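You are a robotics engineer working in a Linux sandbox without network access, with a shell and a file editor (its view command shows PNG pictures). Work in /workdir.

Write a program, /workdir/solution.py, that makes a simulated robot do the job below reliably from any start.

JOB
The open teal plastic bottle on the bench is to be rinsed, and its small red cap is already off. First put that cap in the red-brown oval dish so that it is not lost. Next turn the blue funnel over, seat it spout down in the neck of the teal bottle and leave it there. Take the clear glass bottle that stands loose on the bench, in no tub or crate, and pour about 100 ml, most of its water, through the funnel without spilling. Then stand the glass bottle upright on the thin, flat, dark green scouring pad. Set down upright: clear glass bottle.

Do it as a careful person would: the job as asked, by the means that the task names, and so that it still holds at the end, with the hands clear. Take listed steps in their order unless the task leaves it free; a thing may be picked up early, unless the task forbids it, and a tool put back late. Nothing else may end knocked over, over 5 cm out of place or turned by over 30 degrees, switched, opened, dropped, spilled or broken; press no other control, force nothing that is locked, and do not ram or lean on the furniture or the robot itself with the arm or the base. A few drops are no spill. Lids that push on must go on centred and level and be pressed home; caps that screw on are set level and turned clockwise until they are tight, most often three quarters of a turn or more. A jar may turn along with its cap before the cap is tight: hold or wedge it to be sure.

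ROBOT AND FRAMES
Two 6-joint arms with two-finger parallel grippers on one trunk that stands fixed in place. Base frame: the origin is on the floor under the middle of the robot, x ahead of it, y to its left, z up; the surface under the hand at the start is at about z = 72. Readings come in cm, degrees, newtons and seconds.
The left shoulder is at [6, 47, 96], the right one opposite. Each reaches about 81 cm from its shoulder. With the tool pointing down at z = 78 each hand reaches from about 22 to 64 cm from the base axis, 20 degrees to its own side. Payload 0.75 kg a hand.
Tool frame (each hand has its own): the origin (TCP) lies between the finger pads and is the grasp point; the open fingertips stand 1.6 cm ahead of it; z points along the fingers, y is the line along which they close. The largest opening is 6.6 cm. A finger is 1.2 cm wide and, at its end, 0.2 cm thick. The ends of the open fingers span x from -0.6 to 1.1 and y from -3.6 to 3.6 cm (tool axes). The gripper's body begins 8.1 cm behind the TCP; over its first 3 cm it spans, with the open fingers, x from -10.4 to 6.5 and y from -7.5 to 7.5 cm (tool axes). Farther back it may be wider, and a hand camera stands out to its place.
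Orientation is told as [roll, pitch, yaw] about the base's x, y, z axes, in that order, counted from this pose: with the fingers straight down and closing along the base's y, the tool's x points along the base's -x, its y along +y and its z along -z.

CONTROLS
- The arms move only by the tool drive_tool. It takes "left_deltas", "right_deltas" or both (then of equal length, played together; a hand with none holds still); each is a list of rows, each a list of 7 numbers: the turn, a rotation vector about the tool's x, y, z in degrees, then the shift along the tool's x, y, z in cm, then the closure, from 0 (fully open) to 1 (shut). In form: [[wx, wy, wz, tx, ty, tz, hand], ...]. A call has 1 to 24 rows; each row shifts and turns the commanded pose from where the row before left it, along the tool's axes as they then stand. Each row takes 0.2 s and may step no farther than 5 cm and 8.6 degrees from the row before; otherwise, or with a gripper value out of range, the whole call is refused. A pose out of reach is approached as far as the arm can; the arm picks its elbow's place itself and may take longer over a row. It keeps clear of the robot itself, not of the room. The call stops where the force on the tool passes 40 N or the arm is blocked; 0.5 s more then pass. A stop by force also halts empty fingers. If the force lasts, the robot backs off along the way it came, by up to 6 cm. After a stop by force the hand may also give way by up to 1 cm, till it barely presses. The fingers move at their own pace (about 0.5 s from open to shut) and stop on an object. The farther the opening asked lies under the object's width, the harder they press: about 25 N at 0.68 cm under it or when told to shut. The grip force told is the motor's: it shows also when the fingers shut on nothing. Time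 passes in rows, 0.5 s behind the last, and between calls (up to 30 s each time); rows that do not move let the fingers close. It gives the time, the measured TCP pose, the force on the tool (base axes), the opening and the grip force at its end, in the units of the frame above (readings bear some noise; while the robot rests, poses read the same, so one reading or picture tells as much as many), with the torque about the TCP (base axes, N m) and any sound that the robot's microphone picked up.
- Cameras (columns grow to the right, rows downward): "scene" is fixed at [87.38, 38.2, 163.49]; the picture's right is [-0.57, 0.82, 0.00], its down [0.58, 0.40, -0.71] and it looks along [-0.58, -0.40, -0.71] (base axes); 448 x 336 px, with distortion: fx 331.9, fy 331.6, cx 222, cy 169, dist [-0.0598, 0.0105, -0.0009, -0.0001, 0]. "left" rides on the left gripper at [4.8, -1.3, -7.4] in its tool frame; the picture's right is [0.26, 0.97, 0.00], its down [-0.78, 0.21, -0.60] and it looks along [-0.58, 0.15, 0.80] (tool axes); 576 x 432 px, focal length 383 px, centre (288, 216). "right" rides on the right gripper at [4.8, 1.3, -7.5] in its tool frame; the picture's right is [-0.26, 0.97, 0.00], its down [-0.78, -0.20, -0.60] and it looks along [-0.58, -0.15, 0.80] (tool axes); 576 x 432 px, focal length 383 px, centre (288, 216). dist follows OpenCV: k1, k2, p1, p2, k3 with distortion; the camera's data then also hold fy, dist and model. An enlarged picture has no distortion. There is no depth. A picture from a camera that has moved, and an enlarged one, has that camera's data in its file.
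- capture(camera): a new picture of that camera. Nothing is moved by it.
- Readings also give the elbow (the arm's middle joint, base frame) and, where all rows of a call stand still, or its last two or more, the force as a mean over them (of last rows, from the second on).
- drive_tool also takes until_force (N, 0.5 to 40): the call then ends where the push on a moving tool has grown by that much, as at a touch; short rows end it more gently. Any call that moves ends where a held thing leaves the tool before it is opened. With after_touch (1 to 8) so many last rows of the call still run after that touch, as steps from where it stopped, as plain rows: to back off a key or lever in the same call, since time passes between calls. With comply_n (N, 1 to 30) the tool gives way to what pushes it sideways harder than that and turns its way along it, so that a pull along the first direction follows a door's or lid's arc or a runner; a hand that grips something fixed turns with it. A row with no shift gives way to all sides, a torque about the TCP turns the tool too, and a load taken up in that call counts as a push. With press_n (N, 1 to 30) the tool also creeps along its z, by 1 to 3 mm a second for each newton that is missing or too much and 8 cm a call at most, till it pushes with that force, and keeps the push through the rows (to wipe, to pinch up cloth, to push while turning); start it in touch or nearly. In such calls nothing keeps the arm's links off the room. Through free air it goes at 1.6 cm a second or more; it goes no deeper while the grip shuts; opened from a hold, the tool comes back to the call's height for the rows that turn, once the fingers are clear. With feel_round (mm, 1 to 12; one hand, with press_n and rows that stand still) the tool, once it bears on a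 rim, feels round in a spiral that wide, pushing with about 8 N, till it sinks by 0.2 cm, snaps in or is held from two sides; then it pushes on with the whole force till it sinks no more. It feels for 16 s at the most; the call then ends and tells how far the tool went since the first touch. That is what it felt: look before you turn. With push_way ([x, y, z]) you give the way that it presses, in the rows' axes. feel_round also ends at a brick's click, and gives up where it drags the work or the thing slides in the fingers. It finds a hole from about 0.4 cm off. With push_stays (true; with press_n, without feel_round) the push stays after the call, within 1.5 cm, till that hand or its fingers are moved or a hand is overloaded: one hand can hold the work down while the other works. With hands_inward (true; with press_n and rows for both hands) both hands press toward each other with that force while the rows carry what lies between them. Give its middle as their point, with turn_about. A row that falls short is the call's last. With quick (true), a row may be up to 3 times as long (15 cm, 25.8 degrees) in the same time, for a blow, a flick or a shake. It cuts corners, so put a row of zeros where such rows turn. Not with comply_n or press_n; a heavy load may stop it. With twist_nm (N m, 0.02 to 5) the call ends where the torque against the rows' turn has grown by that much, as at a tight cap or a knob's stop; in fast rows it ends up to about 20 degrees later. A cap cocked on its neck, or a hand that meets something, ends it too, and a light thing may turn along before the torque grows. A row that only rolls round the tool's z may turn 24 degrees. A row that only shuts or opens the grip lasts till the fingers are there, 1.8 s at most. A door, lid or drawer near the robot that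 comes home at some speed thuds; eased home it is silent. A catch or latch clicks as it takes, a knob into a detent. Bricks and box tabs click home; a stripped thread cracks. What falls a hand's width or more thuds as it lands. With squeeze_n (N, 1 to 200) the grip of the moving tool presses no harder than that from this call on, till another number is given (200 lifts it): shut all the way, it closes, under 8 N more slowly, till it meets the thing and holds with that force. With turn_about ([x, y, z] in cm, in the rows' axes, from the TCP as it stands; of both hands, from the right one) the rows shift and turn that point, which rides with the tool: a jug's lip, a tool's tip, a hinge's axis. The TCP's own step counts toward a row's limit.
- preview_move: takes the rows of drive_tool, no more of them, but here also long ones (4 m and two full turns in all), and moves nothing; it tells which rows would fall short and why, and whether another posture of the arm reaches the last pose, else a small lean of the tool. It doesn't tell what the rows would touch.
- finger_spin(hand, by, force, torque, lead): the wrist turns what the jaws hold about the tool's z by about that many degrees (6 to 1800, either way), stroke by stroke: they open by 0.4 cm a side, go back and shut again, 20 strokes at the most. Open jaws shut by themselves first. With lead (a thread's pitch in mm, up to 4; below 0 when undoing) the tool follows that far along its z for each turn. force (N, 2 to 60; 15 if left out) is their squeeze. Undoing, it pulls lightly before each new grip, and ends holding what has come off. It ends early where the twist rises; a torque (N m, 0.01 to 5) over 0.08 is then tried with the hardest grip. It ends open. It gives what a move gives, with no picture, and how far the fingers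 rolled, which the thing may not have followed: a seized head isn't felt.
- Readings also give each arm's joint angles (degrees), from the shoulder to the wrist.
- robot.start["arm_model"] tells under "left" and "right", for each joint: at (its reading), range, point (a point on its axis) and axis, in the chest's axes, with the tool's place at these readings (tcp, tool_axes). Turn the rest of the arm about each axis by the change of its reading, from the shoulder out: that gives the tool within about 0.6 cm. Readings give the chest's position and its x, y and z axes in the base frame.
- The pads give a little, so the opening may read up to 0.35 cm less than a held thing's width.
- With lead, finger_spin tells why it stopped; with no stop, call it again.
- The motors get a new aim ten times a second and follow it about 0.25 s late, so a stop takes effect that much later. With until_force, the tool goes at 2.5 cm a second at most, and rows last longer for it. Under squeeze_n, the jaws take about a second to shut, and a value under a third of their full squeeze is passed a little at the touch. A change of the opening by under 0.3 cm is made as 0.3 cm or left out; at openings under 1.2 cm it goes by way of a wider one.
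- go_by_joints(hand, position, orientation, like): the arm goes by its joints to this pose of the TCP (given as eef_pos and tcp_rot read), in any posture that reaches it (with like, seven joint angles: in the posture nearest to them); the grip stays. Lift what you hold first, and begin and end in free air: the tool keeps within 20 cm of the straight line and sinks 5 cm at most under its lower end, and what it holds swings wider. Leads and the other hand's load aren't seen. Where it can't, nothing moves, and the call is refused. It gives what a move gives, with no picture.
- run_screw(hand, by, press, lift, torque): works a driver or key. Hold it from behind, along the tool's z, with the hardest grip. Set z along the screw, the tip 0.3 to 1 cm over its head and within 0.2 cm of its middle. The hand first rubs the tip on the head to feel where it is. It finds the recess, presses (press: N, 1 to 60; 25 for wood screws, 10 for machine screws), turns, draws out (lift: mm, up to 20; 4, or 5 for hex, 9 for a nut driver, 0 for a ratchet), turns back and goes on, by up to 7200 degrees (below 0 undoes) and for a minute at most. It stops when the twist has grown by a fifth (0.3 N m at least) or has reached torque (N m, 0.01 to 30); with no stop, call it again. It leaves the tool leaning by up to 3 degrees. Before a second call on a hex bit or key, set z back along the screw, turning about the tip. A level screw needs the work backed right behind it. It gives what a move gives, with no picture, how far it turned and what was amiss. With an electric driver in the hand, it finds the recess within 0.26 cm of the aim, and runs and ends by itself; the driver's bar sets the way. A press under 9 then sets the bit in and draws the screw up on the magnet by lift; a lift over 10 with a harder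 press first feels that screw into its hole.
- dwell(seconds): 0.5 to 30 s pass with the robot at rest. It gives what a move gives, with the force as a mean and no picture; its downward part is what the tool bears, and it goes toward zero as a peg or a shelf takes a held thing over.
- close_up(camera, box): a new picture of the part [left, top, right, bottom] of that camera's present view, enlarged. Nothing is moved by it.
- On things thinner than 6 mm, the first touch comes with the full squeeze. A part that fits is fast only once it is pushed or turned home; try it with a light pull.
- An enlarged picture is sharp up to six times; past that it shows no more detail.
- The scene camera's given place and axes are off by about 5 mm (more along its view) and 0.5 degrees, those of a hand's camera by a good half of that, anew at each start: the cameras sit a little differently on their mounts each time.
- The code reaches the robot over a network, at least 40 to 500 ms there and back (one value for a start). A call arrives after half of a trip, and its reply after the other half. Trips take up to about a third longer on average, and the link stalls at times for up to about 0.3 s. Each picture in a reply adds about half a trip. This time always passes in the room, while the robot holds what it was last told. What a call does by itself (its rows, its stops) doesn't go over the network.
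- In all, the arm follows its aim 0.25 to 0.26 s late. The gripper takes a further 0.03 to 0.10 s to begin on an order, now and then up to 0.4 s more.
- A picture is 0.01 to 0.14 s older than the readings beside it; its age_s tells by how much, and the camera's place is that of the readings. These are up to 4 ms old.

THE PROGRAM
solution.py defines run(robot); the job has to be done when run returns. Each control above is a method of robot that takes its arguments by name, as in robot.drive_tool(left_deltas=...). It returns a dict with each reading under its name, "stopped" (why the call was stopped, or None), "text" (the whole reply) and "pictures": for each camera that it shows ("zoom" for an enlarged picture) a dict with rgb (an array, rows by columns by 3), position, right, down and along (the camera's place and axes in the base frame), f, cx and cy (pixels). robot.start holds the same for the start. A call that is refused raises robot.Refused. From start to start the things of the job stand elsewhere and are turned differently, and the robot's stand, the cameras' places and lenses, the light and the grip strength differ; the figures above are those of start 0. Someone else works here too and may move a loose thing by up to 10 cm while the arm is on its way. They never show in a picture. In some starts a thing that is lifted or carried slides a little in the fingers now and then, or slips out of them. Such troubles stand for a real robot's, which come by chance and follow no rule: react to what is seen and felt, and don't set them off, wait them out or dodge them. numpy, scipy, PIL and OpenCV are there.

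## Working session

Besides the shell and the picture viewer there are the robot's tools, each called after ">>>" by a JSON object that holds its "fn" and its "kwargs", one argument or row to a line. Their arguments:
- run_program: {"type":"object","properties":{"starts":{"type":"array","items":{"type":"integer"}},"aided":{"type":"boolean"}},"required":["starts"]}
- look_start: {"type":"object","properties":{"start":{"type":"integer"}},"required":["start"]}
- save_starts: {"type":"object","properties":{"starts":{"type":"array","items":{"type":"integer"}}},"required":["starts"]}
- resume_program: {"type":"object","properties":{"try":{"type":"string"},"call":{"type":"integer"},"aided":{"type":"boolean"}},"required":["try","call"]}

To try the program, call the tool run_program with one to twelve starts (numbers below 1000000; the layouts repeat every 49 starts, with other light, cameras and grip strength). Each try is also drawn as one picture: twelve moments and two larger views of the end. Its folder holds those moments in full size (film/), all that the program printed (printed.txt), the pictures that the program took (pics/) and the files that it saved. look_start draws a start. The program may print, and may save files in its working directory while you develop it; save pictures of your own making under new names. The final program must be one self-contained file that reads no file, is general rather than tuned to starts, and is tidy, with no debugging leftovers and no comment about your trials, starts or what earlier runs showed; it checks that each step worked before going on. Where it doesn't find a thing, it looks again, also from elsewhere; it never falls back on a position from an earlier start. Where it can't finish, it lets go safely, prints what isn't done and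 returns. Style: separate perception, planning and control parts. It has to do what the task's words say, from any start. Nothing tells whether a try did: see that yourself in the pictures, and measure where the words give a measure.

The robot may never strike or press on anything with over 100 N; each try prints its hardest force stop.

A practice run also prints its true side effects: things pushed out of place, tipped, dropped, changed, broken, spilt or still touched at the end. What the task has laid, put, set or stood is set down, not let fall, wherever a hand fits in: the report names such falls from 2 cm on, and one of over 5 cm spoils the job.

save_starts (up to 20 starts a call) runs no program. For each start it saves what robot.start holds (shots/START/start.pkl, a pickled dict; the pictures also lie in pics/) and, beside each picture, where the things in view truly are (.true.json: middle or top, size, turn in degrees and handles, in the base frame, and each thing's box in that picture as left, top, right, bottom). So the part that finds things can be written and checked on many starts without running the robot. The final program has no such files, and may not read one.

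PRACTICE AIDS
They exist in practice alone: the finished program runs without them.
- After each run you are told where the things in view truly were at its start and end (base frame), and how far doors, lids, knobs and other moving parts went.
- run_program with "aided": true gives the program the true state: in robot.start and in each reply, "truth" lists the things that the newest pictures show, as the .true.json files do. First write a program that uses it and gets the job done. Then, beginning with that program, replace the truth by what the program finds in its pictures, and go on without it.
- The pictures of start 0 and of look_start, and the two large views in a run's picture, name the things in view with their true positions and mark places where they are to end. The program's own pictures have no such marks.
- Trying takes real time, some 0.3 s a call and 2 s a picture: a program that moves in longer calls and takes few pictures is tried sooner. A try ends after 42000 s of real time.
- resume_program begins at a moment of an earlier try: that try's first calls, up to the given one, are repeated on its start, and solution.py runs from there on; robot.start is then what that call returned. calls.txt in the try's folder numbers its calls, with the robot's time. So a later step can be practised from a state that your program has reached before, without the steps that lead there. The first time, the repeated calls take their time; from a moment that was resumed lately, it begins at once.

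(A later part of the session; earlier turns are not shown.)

```bash
cd /workdir && cat src/arm.py src/ways.py src/hook.py
```

```text
# ========================================================================================================================
# Control
# ========================================================================================================================

class Stopped(Exception):
    """An arm's move was cut short."""

    def __init__(self, arm, why):
        super().__init__(why)
        self.arm = arm


class FellShort(Stopped):
    """The arm could not take a pose on its way."""


class Dropped(Stopped):
    """The thing in the hand is gone."""


class Arm:
    """One arm: follows paths by rows, and trims out the sag and stiction that its readings show."""

    PLAY = np.array([0.12, 0.8, 0.35, 0.1, 0.2, 0.1])  # degrees by which friction holds a joint off its aim
    OPENING = 6.6

    def __init__(self, robot, side):
        self.robot, self.side = robot, side
        self.kin = Kinematics(robot.start["arm_model"][side], np.array(robot.start["chest position"]))
        self._read(robot.start)
        self.mount = inverse(self.pose) @ View(robot.start["pictures"][side]).frame
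        self.command, self.closure = self.pose.copy(), 0.0
        self.sag = np.zeros(6)  # degrees by which the joints lie off their aims, friction aside
        self.load, self.hold = None, None  # the thing in the hand, and its pose in the tool's frame
        self.width = 0.0  # the gap of the fingers on that thing
        self.ahead = []  # postures that it is planned to take

    def _read(self, reply):
        self.pose = pose_from_reading(reply[self.side + "_eef_pos"], reply[self.side + "_tcp_rot"])
        self.q = np.array(reply[self.side + "_joint angles"])[Kinematics.JOINTS]
        self.gap = reply[self.side + "_finger_gap"]
        self.time = reply["time"]

    def _aim(self):
        """The joint angles that the present command stands for."""
        q = self.kin.nearest(self.command, self.q, margin=-20.0)
        return self.q if q is None or np.abs(q - self.q).max() > 12 else q

    def _drive(self, poses, closures=None, **options):
        """Send one row for each pose, and raise Stopped if the arm does not get through them."""
        rows, before = [], self.command
        for k, T in enumerate(poses):
            step, before = inverse(before) @ T, T
            closure = self.closure if closures is None else closures[k]
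            rows.append([float(a) for a in (*rotvec(step[:3, :3]), *step[:3, 3], closure)])
        for k in range(0, len(rows), 24):
            reply = self.robot.drive_tool(**{self.side + "_deltas": rows[k:k + 24]}, **options)
            self._read(reply)
            last = min(k + 24, len(rows)) - 1
            self.command, self.closure = poses[last], rows[last][6]
            short = "out of reach" in reply["text"]
            if reply["stopped"] or short:
                self.command = self.kin.forward(self.q - short * self.sag)
            if self.load and self.closure == 1.0 and self.gap < 0.5 * self.width:
                raise Dropped(self, f"the {self.load.name} slipped out of the hand")
            if reply["stopped"]:
                raise Stopped(self, reply["stopped"])
            if short:
                raise FellShort(self, "a pose was out of reach")
        lag = self.q - self._aim()
        self.sag = np.clip(self.sag, lag - self.PLAY, lag + self.PLAY)

    def follow(self, path, speed=3.0, **options):
        """Run through joint waypoints, at most `speed` cm a row, with a soft start and end."""
        corners = np.vstack([self._aim(), path])
        fine = np.vstack([np.linspace(a, b, 2 + int(np.abs(b - a).max() / 0.5)) for a, b in zip(corners, corners[1:])])
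        _, _, tcp, R = self.kin.frames(fine)
        shift = np.linalg.norm(np.diff(tcp, axis=0), axis=1)
        twist = np.degrees(np.linalg.norm(np.diff(R, axis=0), axis=(1, 2)) / np.sqrt(2))
        joint = np.abs(np.diff(fine, axis=0)).max(axis=1)
        run = np.r_[0, np.cumsum(np.maximum(np.maximum(shift, twist / 2.2), joint / 2.5) / speed + 1e-9)]
        count = int(np.ceil(run[-1]))
        pace = np.ones(count) if count < 3 else np.r_[0.3, 0.7, np.ones(count - 2), 0.7, 0.3]
        marks = np.cumsum(pace) / pace.sum() * run[-1]
        joints = np.stack([np.interp(marks, run, column) for column in fine.T], -1)
        first, *others = (self.kin.forward(q) for q in joints)
        self._drive(straight(self.command, first, 2.8) + others, **options)

    def _step(self, poses, speed, rise=True, **options):
        """Run through poses with each joint led by its friction. Without `rise`, the shoulder is not asked to lift."""
        path, q = [], self.q
        for T in poses:
            goal = self.kin.nearest(T, q, margin=0.0)
            if goal is None or np.abs(goal - q).max() > 60:
                raise FellShort(self, "a pose is out of reach")
            goal[1] = goal[1] if rise else max(goal[1], q[1])
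            need, q = goal - q, goal
            lead = np.where(np.abs(need) > 0.12, np.sign(need) * self.PLAY - self.sag, self._aim() - self.q)
            path.append(goal + np.clip(lead, -4, 4))
        was = self.q
        self.follow(path, speed, **options)
        went = self.q - was
        self.sag = np.where(went * np.sign(need) > 0.25, self.q - self._aim() + np.sign(went) * self.PLAY, self.sag)

    def glide(self, T, speed=1.5, within=0.2, stride=3.0, **options):
        """Go straight to T, by the readings and not just by the command."""
        poses = straight(self.pose, T, stride / 2)
        for k in range(0, len(poses), 2):
            self._step(poses[k:k + 2], speed, **options)
        for _ in range(4):
            shift, twist = distance(self.pose, T)
            if shift < within and twist < 7 * within:
                break
            self._step([T], speed, **options)

    def shift(self, by, speed=1.5, within=1.0, **options):
        self.glide(shifted(self.pose, by), speed, within, **options)

    def lower(self, T):
        """Go down to T, or to a touch. Friction can feign a touch, so it has to be felt twice at one height."""
        touches = [np.inf]
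        while len(touches) < 2 or touches[-1] < touches[-2] - 0.3:
            try:
                return self._step(straight(self.pose, T, 1.0), 0.4, rise=False, until_force=8)
            except Dropped:
                raise
            except Stopped:
                touches.append(self.pose[2, 3])

    def sink(self, T):
        """Go down to T in short steps, and give up where the tool is held up; returns the height that is left."""
        heights = [np.inf, np.inf, self.pose[2, 3] - T[2, 3]]
        while 0.3 < heights[-1] < heights[-3] - 0.25:
            self._step([shifted(T, max(heights[-1] - 0.9, 0) * UP)], 0.5)
            heights.append(self.pose[2, 3] - T[2, 3])
        return heights[-1]

    def set_opening(self, *widths, **options):
        closures = [float(np.clip(1 - width / self.OPENING, 0, 1)) for width in widths]
        self._drive([self.command] * len(widths), closures, **options)

    def wait(self, seconds):
        self._drive([self.command] * max(1, round(seconds / 0.2)))
TIP, NECK, MOUTH, LABEL, FOOT, PAD_TOP = np.outer([FUNNEL.height, BOTTLE.height, GLASS.height, 5.0, 0, PAD.height], UP)
SEAT = pose(about_y(180.0), 33.25 * UP)  # the seated funnel in the teal bottle's frame
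GLASS_GRIP = 7.8 * UP
OUTFLOW = MOUTH + [0, 0.17, 0]  # the glass bottle pours while its water stands above this point


def cap_grips():
    """Grips are (cost, the tool's pose in the thing's frame, stations on the way in)."""
    return [(abs(90 - dip) / 30, pose(R, 2.55 * UP), [-back * R[:, 2] for back in (10, 5)])
            for azimuth, dip in product(range(-180, 180, 15), (90, 75, 60, 48, 105, 120)) for R in [tool_axes(azimuth, dip)]]


def funnel_grips(dips, height):
    """Grips on the spout. From a nearly level one a roll of the wrist turns the funnel over; a steeper one reaches farther."""
    return [(dip / 10, pose(R, height * UP), [-back * R[:, 2] for back in (12, 8, 4.5, 2)])
            for azimuth, dip in product(range(-180, 180, 10), dips) for R in [tool_axes(azimuth, dip)]]


def glass_grips():
    """Grips just above the label, from which the hand's camera sees the water."""
    return [(abs(dip - 20) / 5, pose(tool_axes(azimuth, dip), GLASS_GRIP + 0.7 * ahead), np.outer((-13, -8.5, -4.5), ahead))
            for azimuth, dip in product(range(-180, 180, 10), (20, 25)) for ahead in [about_z(azimuth)[:, 0]]]


def centred(hold):
    """A round thing's pose in the tool's frame once the fingers have shut on it, with the hand on its -x side."""
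    axis = unit(hold[:3, 2] * [1, 0, 1])
    return pose(np.c_[np.cross([0, 1, 0], axis), [0, 1, 0], axis], hold[:3, 3] * [1, 0, 1])


def glass_slide(hold):
    """How far the glass bottle has slid down in the fingers."""
    return inverse(hold)[2, 3] - GLASS_GRIP[2]


def setting_ways(height):
    """Ways are (cost, the load's key poses about its goal, label)."""
    return [(0, [shifted(T, 9 * UP), T], T) for yaw in range(0, 360, 12) for T in [pose(about_z(yaw), height * UP)]]


def funnel_ways():
    """Spout down into the neck, and the hand back from there."""
    over = [pose(about_z(yaw) @ about_y(180.0), TIP) for yaw in range(0, 360, 8)]
    return [(0, [shifted(T, 7 * UP), shifted(T, -UP), shifted(T, -UP - 9 * T[:3, 0])], T) for T in over]


def pouring_ways():
    """From upright to the full tilt, and to the pose in which the water is read."""
    return [(0, [tipped(yaw, tilt) for tilt in (0, 35, 70, 85, 100)] + [rolled(tipped(yaw, 80), -25)], yaw)
            for yaw in range(-90, 120, 10)]


def standing_ways(lengthwise):
    """In the middle of the pad or, where the hand has no room there, towards one of its ends.

    They slope down and away from the robot, so that the shoulder need not rise on them."""
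    return [(5 * abs(end), [shifted(T, 9 * UP - 6 * T[:3, 0]), shifted(T, 4 * UP), T, shifted(T, -9 * T[:3, 0])], T)
            for yaw, end in product(range(0, 360, 10), (0, 1, -1)) for T in [pose(about_z(yaw), 2.4 * end * lengthwise)]]


def tipped(yaw, tilt):
    """The glass bottle's pose about the middle of the funnel's rim, tipped to its left by `tilt` degrees."""
    R = about_z(yaw) @ turn([1, 0, 0], -tilt)
    if tilt < 70:
        return pose(R, apply(tipped(yaw, 70), GLASS_GRIP) + 9 * ramp(tilt, 70, 0) * UP - R @ GLASS_GRIP)
    mouth = about_z(yaw) @ [0, -2.0, np.interp(tilt, (70, 80, 90), (7.5, 5.4, 4.4))]
    return pose(R, mouth - R @ MOUTH)


def rolled(T, degrees):
    """The glass bottle rolled about its axis, which shows its underside to the hand's camera, with the wrist left in place."""
    return shifted(T, abs(degrees) * (0.34 * UP - 0.07 * T[:3, 0])) @ pose(about_z(degrees), FOOT)


def pouring_tilt(volume):
    """The tilt at which the glass bottle pours till this many millilitres are left."""
    tilts = np.arange(101.0, 80.0, -0.5)
    ups = [turn([1, 0, 0], -tilt)[2] for tilt in tilts]
    return np.interp(volume, [water_volume(up, up @ OUTFLOW) for up in ups], tilts)


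# A thing, the hands that may take it, its grips, the finger gaps that mean it is held and the squeeze for it;
# the point on it that goes to a goal on a target, the ways about that goal and the things that it may touch there;
# the mass that has to be raised on those ways, and further grips that serve only to fetch it nearer.
Errand = namedtuple("Errand", "thing sides grips widths squeeze point target goal ways skip lifted far_grips", defaults=[0.0, []])
CAP_TO_DISH = Errand(CAP, ("left", "right"), cap_grips(), (3.0, 3.9), 12, FOOT, DISH, FOOT, setting_ways(0.9), [DISH])
FUNNEL_TO_NECK = Errand(FUNNEL, ("left", "right"), funnel_grips((6, 10), 8.7), (1.0, 2.4), 200, TIP, BOTTLE, NECK, funnel_ways(),
                        [BOTTLE], far_grips=funnel_grips((22,), 10.2))
GLASS_TO_FUNNEL = Errand(GLASS, ("right",), glass_grips(), (4.8, 6.0), 200, LABEL, FUNNEL, FOOT, pouring_ways(), [], GLASS.mass)
GLASS_TO_PAD = Errand(GLASS, ("right", "left"), glass_grips(), (4.8, 6.0), 200, FOOT, PAD, PAD_TOP, None, [PAD])

# ---- development hook (not in the final program)
import pickle as _pk, time as _tm
np.set_printoptions(precision=2, suppress=True, linewidth=200)
_LOG = []; _VIEWS = []; _ROBOT = [None]; _NAMES = {CAP: 'lid', DISH: 'soap dish', FUNNEL: 'funnel', BOTTLE: 'thick bleach bottle', GLASS: 'dirty bottle', PAD: 'scouring pad'}
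_out = open('trace.txt', 'w')
_print = print
def print(*a):
    _print(*a, file=_out, flush=True)
    if str(a[0])[:1] not in ' [' and not str(a[0]).startswith(('SOUND', 'STOP')): _print(' '.join(map(str, a))[:90])
class _Spy:
    def __init__(s, r): s.r = r; s.start = r.start; s.Refused = r.Refused; s.n = 0; s.t = 0; s.truth = r.start.get('truth')
    def __getattr__(s, name):
        def call(**k):
            rep = getattr(s.r, name)(**k); s.n += 1; s.t = rep.get('time', s.t); s.text = rep.get('text', '')
            if name == 'drive_tool':
                d = 'left' if 'left_deltas' in k else 'right'; _LOG.append((s.n, d, rep[d + '_joint angles'], rep[d + '_ft_force'], rep[d + '_ft_torque'], rep['stopped'], len(k[d + '_deltas']), rep[d + '_finger_gap']))
            if rep.get('truth'): s.truth = rep['truth']
            if rep.get('stopped'): print('STOP', s.n, rep['stopped'][:75], *[(k, rep[k + '_eef_pos'], rep[k + '_ft_force'], rep[k + '_joint angles']) for k in ('left', 'right') if k + ' hand' in rep['stopped']])
            if 'sound' in rep and rep['sound']: print('SOUND', s.n, rep['sound'])
            return rep
        return call
_vinit = View.__init__
def _init(self, picture, hand=None, screens=()):
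    _vinit(self, picture, hand, screens); self.id = len(_VIEWS); r = _ROBOT[0]
    _VIEWS.append(dict(pic={k: (cv2.imencode('.png', np.ascontiguousarray(v, np.uint8))[1] if k == 'rgb' else v) for k, v in picture.items()}, cam=hand.side if hand else 'scene', screens=list(screens), call=r.n, truth=r.truth,
                       T=hand.pose.copy() if hand else None, gap=hand.gap if hand else None, hold=hand.hold if hand else None, seen=[]))
View.__init__ = _init
def _wrap(f):
    def g(view, thing, *a, **k):
        s = f(view, thing, *a, **k); V = _VIEWS[view.id]
        V['seen'].append((f.__name__, thing.name, None if s is None else s.T, None if s is None else s.support, a[0] if f.__name__ == 'track' else None))
        if s is not None:
            err = ''
            for t in V['truth'] or []:
                if t['name'] == _NAMES.get(thing) and f.__name__ == 'spot': err = f"err {s.T[:2, 3] - np.array(t['centre'][:2]) + (about_z(t['yaw'])[:2, 0] if thing is FUNNEL else 0)}"
            print(f"  v{view.id} c{V['call']} {V['cam']} {f.__name__} {thing.name}: {s.T[:3, 3]} ax {s.T[:3, 2]} sup {s.support:.2f} vis {s.in_view:.2f} {err}")
        elif f.__name__ == 'track': print(f"  v{view.id} c{V['call']} {V['cam']} track {thing.name}: NONE")
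        return s
    return g
spot = _wrap(spot); track = _wrap(track)
_tih = slid_glass
def slid_glass(view, T):
    s = _tih(view, T); V = _VIEWS[view.id]; V['seen'].append(('hand', GLASS.name, s, 1, T))
    print(f"  v{view.id} c{V['call']} in hand:", None if s is None else apply(inverse(view.hand.pose) @ s, GLASS_GRIP)); return s
_rw = water_surface
def water_surface(view, T, *a):
    r = _rw(view, T, *a); print(f'  WATER v{view.id} tilt {lean(T):.1f}', r and f'V {water_volume(*r):.1f} misread {np.degrees(np.arccos(r[0][2])) - lean(T):.1f}'); return r
_cid = cap_in_dish
def cap_in_dish(view, dish):
    s = _cid(view, dish); print('  cap in dish', s and (apply(inverse(dish), s.T[:3, 3]), round(s.support, 2))); return s
_ob = offset_between
def offset_between(views, a, b, spread):
    r = _ob(views, a, b, spread); print('  OFFSET', a[0].name, '->', b[0].name, r and r[0], 'expected', apply(*b[1:]) - apply(*a[1:])); return r
_tip = Job.tip
def _tp(job, yaw, tilt, *a, **k):
    _tip(job, yaw, tilt, *a, **k)
    if tilt > 85 or tilt == 0: print('  PROBE', 'peak' if tilt else 'upright', f'true tilt {lean(job.right.pose @ job.right.hold) + job.gauge.misread:.1f} left {job.water_left or 0:.1f} wanted {job.water_wanted or 0:.1f} misread {job.gauge.misread:.1f} bias {job.gauge.bias:.2f}')
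Job.tip = _tp
_sink = Arm.sink
def _sk(self, T):
    r = _sink(self, T); print(f'  SINK left {r:.2f}'); return r
Arm.sink = _sk
def _trace(cls, name):
    f = getattr(cls, name)
    def g(self, *a, **k):
        r = _ROBOT[0]; print(f'[{r.t:.0f}s c{r.n}] {name}', *[getattr(x, 'side', getattr(getattr(x, 'thing', x), 'name', '')) for x in a]); return f(self, *a, **k)
    setattr(cls, name, g)
for _n in ('survey', 'hunt', 'inspect', 'pick', 'close_in', 'let_go', 'cap_into_dish', 'seat_funnel', 'pour', 'stand_glass', 'line_up', 'recover', 'set_down','hand_over'):
    if hasattr(Job, _n): _trace(Job, _n)
_choose = Planner.choose; _DEPTH = [0]
def _ch(self, options, skip=(), *a, **k):
    t = _tm.process_time(); _DEPTH[0] += 1; p = _choose(self, options, skip, *a, **k); _DEPTH[0] -= 1
    if not _DEPTH[0]: print('  plan', self.arm.side, *(p and (f'{p.cost:.1f}', np.round(p.path[-1]), np.round(self.gaps(p.path[-1], skip), 1)) or [None]), f'{_tm.process_time() - t:.1f}s')
    return p
Planner.choose = _ch
_st = Station.seen_again
def _still(self, thing, *a):
    r = _st(self, thing, *a); print('  still there', r, a[1:]); return r
Station.seen_again = _still
_fol = Arm.follow
def _follow(self, path, speed=3.0, **k):
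    q0 = self.q.copy()
    try: _fol(self, path, speed, **k)
    finally:
        if np.abs(self.q - path[-1]).max() > 12: print('  OFFPATH', self.side, np.round(q0), '->', np.round(path).tolist(), 'got', np.round(self.q), 'off', np.round(distance(self.pose, self.command), 1), _ROBOT[0].text[:300].replace('\n', ' | '))
Arm.follow = _follow
_run = run; _JOB = []
_jinit = Job.__init__
def _ji(self, robot): _JOB.append(self); _jinit(self, robot)
Job.__init__ = _ji
def run(robot):
    _ROBOT[0] = _Spy(robot)
    try:
        _run(_ROBOT[0]); job = _JOB[0]
        if job.water_left is not None and job.right.load is None and job.left.load is None:
            T = job.room.poses[GLASS]
            for a in (job.right, job.left):
                if job.aim(a, [apply(T, 2 * UP)], 18, 60, [], []):
                    v = job.hand_view(a); _VIEWS[v.id].update(tag='end', glass=T); job.rest(a); break
    finally:
        _pk.dump(dict(views=_VIEWS, free=_JOB[0].room.free, extra=_LOG), open('views.pkl', 'wb')); _out.close()
```

```bash
cd /workdir && cat src/plan.py src/kin.py
```

```text
# ========================================================================================================================
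# Planning
# ========================================================================================================================

TALL = BENCH + 36.0  # no other gear on the bench stands higher
EASY_LIFT, HARD_LIFT = 10.8, 12.0  # N m on a shoulder: up to the first it surely rises, past the second it may stall
STAND = np.array([17.0, 83.0])  # front and top of the robot's own stand
HAND_BALLS = np.array([(0, 0, -10.5, 3.0), (0, 4.8, -9.8, 2.7), (0, -4.8, -9.8, 2.7), (4.4, 0, -8.6, 2.2),
                       (-4.5, 0, -10.8, 2.5), (-8.2, 0, -10.4, 2.6), (0, 0, -14.5, 3.6), (0, 0, -19, 3.8)])
FINGER_BALLS = np.array([(0.4, 0.1, 0.6, 0.9), (0.5, 0.7, -2.2, 1.5), (0.6, 1.2, -5.5, 2.1)])


class Kinematics:
    """Closed-form kinematics of one arm: waist, shoulder, elbow and a roll-pitch-roll wrist."""

    JOINTS = [0, 1, 3, 4, 5, 6]

    def __init__(self, model, chest):
        T, points, axes = np.eye(4), [], []
        for j in self.JOINTS:
            point, axis = np.array(model["point"][j]), model["axis"][j]
            points.append(apply(T, point))
            axes.append(T[:3, :3] @ axis)
            R = turn(axis, -model["at"][j])
            T = T @ pose(R, point - R @ point)
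        self.shoulder = points[1] + chest
        self.upper = points[2] - points[1]
        self.fore = np.linalg.norm(points[4] - points[2])
        self.hand = np.linalg.norm(apply(T, model["tcp"]) - points[4])
        self.sign = np.sign([axis[np.argmax(np.abs(axis))] for axis in axes])
        self.limits = np.array(model["range"])[self.JOINTS]

    def frames(self, q):
        """Elbow, wrist, and the tool's position and axes, for joint angles of shape (..., 6)."""
        q = np.moveaxis(np.asarray(q, float) * self.sign, -1, 0)
        R = about_z(q[0]) @ about_y(q[1])
        elbow = self.shoulder + R @ self.upper
        R = R @ about_y(q[2])
        wrist = elbow + self.fore * R[..., 2]
        R = R @ about_z(q[3]) @ about_y(q[4]) @ about_z(q[5])
        return elbow, wrist, wrist + self.hand * R[..., 2], R

    def forward(self, q):
        _, _, tcp, R = self.frames(q)
        return pose(R, tcp)

    def burden(self, q, load):
        """The torque (N m) that the arm's own weight and a load (kg) put on the shoulder."""
        elbow, wrist, tcp, _ = self.frames(q)
        lever = sum(mass * (point - self.shoulder) for mass, point in ((0.96, elbow), (1.01, wrist), (0.41 + load, tcp)))
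        return 0.0981 * np.sum(lever * about_z(np.asarray(q, float)[..., 0] * self.sign[0])[..., 0], -1)

    def solutions(self, T, margin=2.0):
        """The joint angles (none, one or two sets) that put the tool at T."""
        x, y, h = T[:3, 3] - self.hand * T[:3, 2] - self.shoulder
        upper, span = np.linalg.norm(self.upper), np.sqrt(x * x + y * y + h * h)
        if not 8.0 < span < upper + self.fore - 0.8:
            return []
        lean = np.degrees(np.arctan2(self.upper[0], self.upper[2]))
        rise = np.degrees(np.arccos((upper ** 2 + span ** 2 - self.fore ** 2) / (2 * upper * span)))
        bend = np.degrees(np.arccos((span ** 2 - upper ** 2 - self.fore ** 2) / (2 * upper * self.fore)))
        waist = np.degrees(np.arctan2(y, x))
        shoulder = np.degrees(np.arctan2(np.hypot(x, y), h)) - rise - lean
        elbow = bend + lean
        W = (about_z(waist) @ about_y(shoulder + elbow)).T @ T[:3, :3]
        roll = np.degrees(np.arctan2(W[1, 2], W[0, 2]))
        pitch = np.degrees(np.arccos(np.clip(W[2, 2], -1, 1)))
        spin = np.degrees(np.arctan2(W[2, 1], -W[2, 0]))
        found = []
        for wrist in ((roll, pitch, spin), (roll + 180, -pitch, spin + 180)):
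            q = wrap(np.array((waist, shoulder, elbow) + wrist) * self.sign)
            if np.all(q > self.limits[:, 0] + margin) and np.all(q < self.limits[:, 1] - margin):
                found.append(q)
        return found

    def nearest(self, T, like, margin=2.0):
        found = self.solutions(T, margin)
        return min(found, key=lambda q: np.abs(q - like).sum()) if found else None


def moved_balls(T, balls):
    return np.c_[apply(T, balls[:, :3]), balls[:, 3]]


class Room:
    """Where the things are believed to be, and which parts of the bench are taken by other gear."""

    STEP = 2.0
    CELLS = bench_grid((0, 110), (-90, 90), STEP)
    REACH = bench_grid((16, 77), (-58, 56), 1.0).reshape(-1, 3)

    def __init__(self):
        self.poses, self.doubts = {}, {}
        self.riders = {}  # for a thing: the thing that sits on it, and its pose there
        self.set_clutter(np.ones(self.CELLS.shape[:2], np.uint8))

    def set_clutter(self, taken):
        self.free = np.minimum(cv2.distanceTransform(1 - taken, cv2.DIST_L2, 5), 50) * self.STEP

    def put(self, thing, T, doubt):
        self.poses[thing], self.doubts[thing] = T, doubt
        if thing in self.riders:
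            rider, seat = self.riders[thing]
            self.put(rider, T @ seat, doubt)

    def seat(self, rider, base, seat):
        self.riders[base] = rider, seat
        self.put(base, self.poses[base], 1.5)

    def shift(self, thing, by):
        """Move a thing, with what it sits on or carries."""
        base = next((base for base, (rider, _) in self.riders.items() if rider is thing), thing)
        self.put(base, shifted(self.poses[base], by), 1.5)

    def place(self, thing):
        return self.poses[thing][:3, 3]

    def haunts(self, thing):
        """The places on the bench where a thing may be by now."""
        if thing not in self.poses:
            return self.REACH
        return self.REACH[np.linalg.norm(self.REACH - self.place(thing), axis=1) < 14 + self.doubts[thing]]

    def free_spots(self, thing):
        """Places between the two arms where a thing could stand well clear of all else, the best first."""
        spots, balls = bench_grid((28, 60), (-24, 25), 4.0).reshape(-1, 3), self.balls([thing])
        clear = np.minimum((cdist(spots[:, :2], balls[:, :2]) - balls[:, 3]).min(1), self.clutter_gap(spots) - 5)
        merit = np.minimum(clear, 14) - np.linalg.norm(spots - [44, 0, BENCH], axis=1) / 5
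        return [spots[k] for k in np.argsort(-merit)[:20] if clear[k] > 8]

    def note(self, thing, seen):
        """Take a sighting of a thing on the bench into account, if it is the best so far or the thing has been moved."""
        T = pose(turn_onto(seen.T[:3, 2], UP) @ seen.T[:3, :3], [*seen.T[:2, 3], BENCH])
        moved = thing in self.poses and distance(T, self.poses[thing])[0] > 1.6 * (seen.doubt + self.doubts[thing])
        if moved or seen.doubt <= self.doubts.get(thing, np.inf):
            self.put(thing, T, seen.doubt)

    def balls(self, skip=()):
        return np.vstack([np.zeros((0, 4))] + [moved_balls(T, t.balls) for t, T in self.poses.items() if t not in skip])

    def clutter_gap(self, points):
        index = np.moveaxis((points[..., :2] - self.CELLS[0, 0, :2]) / self.STEP, -1, 0)
        return np.hypot(map_coordinates(self.free, index, order=1, mode="nearest"), np.maximum(points[..., 2] - TALL, 0))


def arm_balls(arm, q, loaded=True):
    """Balls round the arm, its hand and its load, for a table of joint angles: centres and radii."""
    fingers = FINGER_BALLS + [0, arm.gap / 2, 0, 0]
    balls = [HAND_BALLS, fingers, fingers * [1, -1, 1, 1]]
    if loaded and arm.load:
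        balls.append(moved_balls(arm.hold, arm.load.balls))
    balls = np.vstack(balls)
    elbow, wrist, tcp, R = arm.kin.frames(q)
    links = [elbow + share * (wrist - elbow) for share in np.linspace(0, 0.84, 6)]
    centres = np.concatenate([np.stack(links, 1), tcp[:, None] + balls[:, :3] @ np.swapaxes(R, 1, 2)], 1)
    return centres, np.r_[np.full(len(links), 4.0), balls[:, 3]]


def rest_poses(arm):
    return [pose(tool_axes(0, 90), arm.kin.shoulder + [ahead, 0, 22]) for ahead in (22, 28)]


Plan = namedtuple("Plan", "cost path line label")  # the path leads to the first posture of the line


class Planner:
    """Chooses postures and paths for one arm among the things, the clutter and the other arm."""

    WANTED = np.array([4.0, 4.0, 2.0, 3.0, 7.0])  # cm from: things, other arm, bench, stand, clutter
    NEEDED = np.array([0.2, 1.0, -1.0, 0.0, -1.0])

    def __init__(self, arm, other, room):
        self.arm, self.other, self.room, self.kin = arm, other, room, arm.kin

    def _other_balls(self, ahead=True):
        """Balls round the other arm; with `ahead`, also round its load and along the line that it is about to follow."""
        centres, radii = arm_balls(self.other, np.vstack([self.other.q, *self.other.ahead * ahead]), ahead)
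        return np.c_[centres.reshape(-1, 3), np.tile(radii, len(centres))]

    def gaps(self, q, skip=()):
        """The least clearance from each kind of obstacle over a table of joint angles."""
        centres, radii = arm_balls(self.arm, np.atleast_2d(q))
        x, z = centres[..., 0], centres[..., 2]
        found = []
        for balls in (self.room.balls((*skip, self.arm.load, self.other.load)), self._other_balls()):
            apart = cdist(centres.reshape(-1, 3), balls[:, :3]) - balls[:, 3]
            found.append(apart.min(1, initial=50.0).reshape(x.shape))
        found += [z - BENCH, np.hypot(np.maximum(x - STAND[0], 0), np.maximum(z - STAND[1], 0)), self.room.clutter_gap(centres)]
        return np.array([(gap - radii).min() for gap in found])

    def hidden(self, eye, points, skip):
        """The share of the points that things or the other arm hide from an eye."""
        balls = np.vstack([self.room.balls((*skip, self.other.load)), self._other_balls(False)])
        ways = points - eye
        along = np.clip((balls[:, :3] - eye) @ ways.T / np.sum(ways ** 2, 1), 0, 0.9)
        miss = np.linalg.norm(eye + along[..., None] * ways - balls[:, None, :3], axis=-1)
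        return np.mean(np.any(miss < balls[:, 3:], 0))

    def _joint_line(self, first, poses):
        """The postures that follow these poses from a first one without a jump, or None."""
        line = [first]
        for T in poses:
            q = self.kin.nearest(T, line[-1])
            if q is None or np.abs(q - line[-1]).max() > 22:
                return None
            line.append(q)
        return np.array(line)

    def _strain(self, line, fine, lifted):
        """A cost for a joint near its limit, a full stretch, a heavy lift and, in fine work, a straight wrist."""
        room = np.minimum(line - self.kin.limits[:, 0], self.kin.limits[:, 1] - line).min()
        return (3 * ramp(room, 15, 3) ** 2 + 6 * ramp(line[:, 2].min(), 65, 35) ** 2
                + 5 * max(self.kin.burden(line, lifted).max() - EASY_LIFT, 0) ** 2
                + fine * 5 * ramp(np.abs(line[:, 4]).min(), 28, 5) ** 2)

    def lines(self, options, skip, fine, lifted):
        """For options (cost, key poses, label): the feasible ones as (cost, joint line, label), best first."""
        found = []
        for cost, keys, label in options:
            starts = self.kin.solutions(keys[0])
            if not starts or not self.kin.solutions(keys[-1]):
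                continue
            poses = [T for a, b in zip(keys, keys[1:]) for T in straight(a, b, 2.0)]
            for line in filter(lambda line: line is not None, (self._joint_line(q, poses) for q in starts)):
                gaps = self.gaps(line, skip)
                if np.all(gaps > self.NEEDED):
                    crowding = 10 * np.sum(ramp(gaps, self.WANTED, self.NEEDED) ** 2)
                    travel = np.abs(line[0] - self.arm.q).sum() / 200 + 0.5 * (line[0, 4] * self.arm.q[4] < 0)
                    found.append((cost + crowding + travel + self._strain(line, fine, lifted), line, label))
        return sorted(found, key=lambda a: a[0])

    def _exits(self, q, waist):
        """This posture, others above it and drawn back from it, and one swung round to this angle of the waist."""
        T = self.kin.forward(q)
        back = unit((self.kin.shoulder - T[:3, 3]) * [1, 1, 0])
        ways = [rise * UP + pull for rise in (0, 6, 12, 20, 28, 36) for pull in (0 * back, 10 * back, 20 * back, -8 * T[:3, 2])]
        return [q, np.r_[waist, q[1:]]] + [a for a in (self.kin.nearest(shifted(T, way), q) for way in ways[1:]) if a is not None]

    def _leg(self, a, b, least, upright):
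        """Whether the straight way between two postures keeps the clearances, and the load upright and light enough."""
        q = np.linspace(a, b, 3 + int(np.abs(b - a).max() / 2.5))
        if upright < 180 and (self.kin.frames(q)[3] @ self.arm.hold[:3, 2])[:, 2].min() < np.cos(np.radians(upright)):
            return False
        if self.arm.load and b[1] < a[1] - 1:
            burdens = self.kin.burden(np.vstack([self.arm.q, q]), self.arm.load.mass)
            if burdens.max() > max(burdens[0] + 0.2, HARD_LIFT):
                return False
        return np.all(self.gaps(q[::5]) >= least) and np.all(self.gaps(q) >= least)

    def route(self, goal, care, upright):
        """Joint waypoints to a posture, or None.

        `care` is the share of the wanted clearance that is kept, and `upright` how far the load may lean on the way."""
        start, wanted = self.arm.q, self.NEEDED + care * (self.WANTED - self.NEEDED)
        at_start, at_goal = (np.minimum(self.gaps(q) - 0.4, wanted) for q in (start, goal))
        outs = [q for q in self._exits(start, goal[0]) if self._leg(start, q, at_start, upright)]
        ins = [q for q in self._exits(goal, start[0]) if self._leg(q, goal, at_goal, upright)]
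        paths = [np.array([start, a, b, goal]) for a in outs for b in ins]
        paths.sort(key=lambda path: np.linalg.norm(np.diff(path, axis=0) * [1, 1, 1, 0.4, 0.4, 0.2], axis=1).sum())
        for least in (wanted, np.minimum(at_start, at_goal)):
            for path in paths:
                if self._leg(path[1], path[2], least, upright):
                    return path[1:]
        return None

    def choose(self, options, skip=(), fine=True, lifted=0.0, then=None):
        """A plan for the best option that can be reached from here, or None.

        `lifted` is the mass that has to be raised along an option, and `then` plans what is to follow it."""
        weighed, viable = [], []
        for cost, line, label in self.lines(options, skip, fine, lifted):
            if len(weighed) < 12 and all(np.abs(line[0] - q).max() > 18 for q in weighed):
                weighed.append(line[0])
                sequel = then(line[-1], label) if then else Plan(0.0, None, None, None)
                viable += [(cost + sequel.cost, line, label)] if sequel else []
        leans = (30, 50) if self.arm.load is GLASS else (180,)
        for concession, (care, upright) in enumerate(product((1.0, 0.4), leans)):
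            for cost, line, label in sorted(viable, key=lambda a: a[0]):
                path = self.route(line[0], care, upright)
                if path is not None:
                    return Plan(cost + 2 * concession, path, line, label)
        return None

    def holding(self, thing, grip, q):
        """A planner for this arm as it would be at q, with a thing in this grip."""
        arm = copy(self.arm)
        arm.q, arm.load, arm.hold = q, thing, centred(inverse(grip))
        return Planner(arm, self.other, self.room)

    def finding(self, thing, place):
        """A planner for this arm as it would be with both hands empty and at rest, and a thing standing at a place."""
        arms, room = [copy(self.arm), copy(self.other)], copy(self.room)
        for arm in arms:
            arm.q, arm.ahead, arm.load, arm.gap = arm.kin.solutions(rest_poses(arm)[0])[0], [], None, arm.OPENING
        room.poses = {**room.poses, thing: pose(np.eye(3), place)}
        return Planner(*arms, room)

    def placings(self, place, ways):
        """Options that take the load along these ways about a place."""
        return [(cost, [shifted(T, place) @ inverse(self.arm.hold) for T in keys], label) for cost, keys, label in ways]

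    def pickings(self, thing, grips):
        """Options that take up a thing by these grips."""
        T = self.room.poses[thing]
        return [(cost, [T @ shifted(grip, stations[0]), T @ grip, shifted(T @ grip, 7 * UP)], (grip, stations))
                for cost, grip, stations in grips]

    def plan_carry(self, errand):
        """A plan to bring the load to the start of one of the errand's ways."""
        options = self.placings(apply(self.room.poses[errand.target], errand.goal), errand.ways)
        return self.choose(options, errand.skip, lifted=errand.lifted)

    def plan_pick(self, errand):
        """A plan to take up the errand's thing such that it can then be brought to its goal."""
        def then(q, label):
            return self.holding(errand.thing, label[0], q).plan_carry(errand)

        return self.choose(self.pickings(errand.thing, errand.grips), [errand.thing], lifted=errand.thing.mass, then=then)

    def viewpoints(self, points, best_range, best_dip, skip=()):
        """Options that aim the hand's camera at the middle of some points."""
        past_fingers = unit([0.4, -0.3, 1] if self.arm.load else [0, -0.22, 1])
        for azimuth, steeper, farther in product(range(-120, 121, 15), (0, 15, -15, -30), (0, 6, 12, 20, 30)):
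            R = tool_axes(azimuth, best_dip + steeper)
            T = pose(R, np.mean(points, 0) - R @ apply(self.arm.mount, (best_range + farther) * past_fingers))
            if self.kin.solutions(T):
                blocked = self.hidden(apply(T, self.arm.mount[:3, 3]), np.array(points), skip)
                yield 15 * blocked + farther / 5 + abs(steeper) / 15, [T], T
"""Put the cap in the dish, seat the funnel in the teal bottle, pour 100 ml through it and stand the glass bottle on the pad.

Perception fits outlines of the things to the pictures, and reads the water line in the glass bottle.
Planning keeps a model of the bench and chooses grips, postures and paths in it.
Control drives the arms, aims their cameras, and runs and checks the steps.

Lengths are in cm and angles in degrees. A pose is a 4 x 4 matrix in the base frame unless another frame is named.
"""

from collections import namedtuple
from contextlib import suppress
from copy import copy
from itertools import product

import cv2
import numpy as np
from scipy.ndimage import gaussian_filter1d, map_coordinates
from scipy.optimize import brentq
from scipy.spatial.distance import cdist
from scipy.spatial.transform import Rotation

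# ========================================================================================================================
# Geometry
# ========================================================================================================================

UP = np.array([0.0, 0.0, 1.0])
TOOL_DOWN = np.diag([-1.0, 1.0, -1.0])  # the axes from which the tool's angles are counted


def unit(v):
    v = np.asarray(v, float)
    return v / max(np.linalg.norm(v), 1e-12)


def turn(axis, degrees):
    """Rotation matrix for a turn about an axis."""
    x, y, z = unit(axis)
    k = np.array([[0, -z, y], [z, 0, -x], [-y, x, 0]])
    a = np.radians(degrees)
    return np.eye(3) + np.sin(a) * k + (1 - np.cos(a)) * k @ k


def turn_onto(a, b):
    """The least turn that takes direction a to direction b."""
    return turn(np.cross(a, b), np.degrees(np.arccos(np.clip(unit(a) @ unit(b), -1, 1))))


def rotvec(R):
    return Rotation.from_matrix(R).as_rotvec(degrees=True)


def from_rotvec(w):
    return Rotation.from_rotvec(w, degrees=True).as_matrix()


def pose(R, p):
    T = np.eye(4)
    T[:3, :3], T[:3, 3] = R, p
    return T


def shifted(T, by):
    return pose(T[:3, :3], T[:3, 3] + by)


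def inverse(T):
    return pose(T[:3, :3].T, -T[:3, :3].T @ T[:3, 3])


def apply(T, points):
    return np.asarray(points, float) @ T[:3, :3].T + T[:3, 3]


def lean(T):
    return np.degrees(np.arccos(np.clip(T[2, 2], -1, 1)))


def wrap(degrees):
    return (degrees + 180.0) % 360.0 - 180.0


def pose_from_reading(position, angles):
    return pose(Rotation.from_euler("xyz", angles, degrees=True).as_matrix() @ TOOL_DOWN, position)


def about_y(degrees):
    c, s = np.cos(np.radians(degrees)), np.sin(np.radians(degrees))
    o, i = np.zeros_like(c), np.ones_like(c)
    return np.stack([c, o, s, o, i, o, -s, o, c], -1).reshape(np.shape(c) + (3, 3))


def about_z(degrees):
    c, s = np.cos(np.radians(degrees)), np.sin(np.radians(degrees))
    o, i = np.zeros_like(c), np.ones_like(c)
    return np.stack([c, -s, o, s, c, o, o, o, i], -1).reshape(np.shape(c) + (3, 3))


def tool_axes(azimuth, dip):
    """Tool axes with the fingers pointing along `azimuth`, `dip` degrees below level, and closing level."""
    return about_z(azimuth) @ about_y(90.0 + dip)


def distance(A, B):
    """How far two poses lie apart, in cm and in degrees."""
    return np.linalg.norm(A[:3, 3] - B[:3, 3]), np.linalg.norm(rotvec(A[:3, :3].T @ B[:3, :3]))


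def straight(A, B, stride):
    """Poses from just after A up to B, about `stride` cm or 3 * `stride` degrees apart."""
    shift, twist = distance(A, B)
    n = max(1, int(np.ceil(max(shift, twist / 3) / stride)))
    w = rotvec(A[:3, :3].T @ B[:3, :3])
    return [pose(A[:3, :3] @ from_rotvec(w * k / n), A[:3, 3] + (B[:3, 3] - A[:3, 3]) * k / n) for k in range(1, n + 1)]
```

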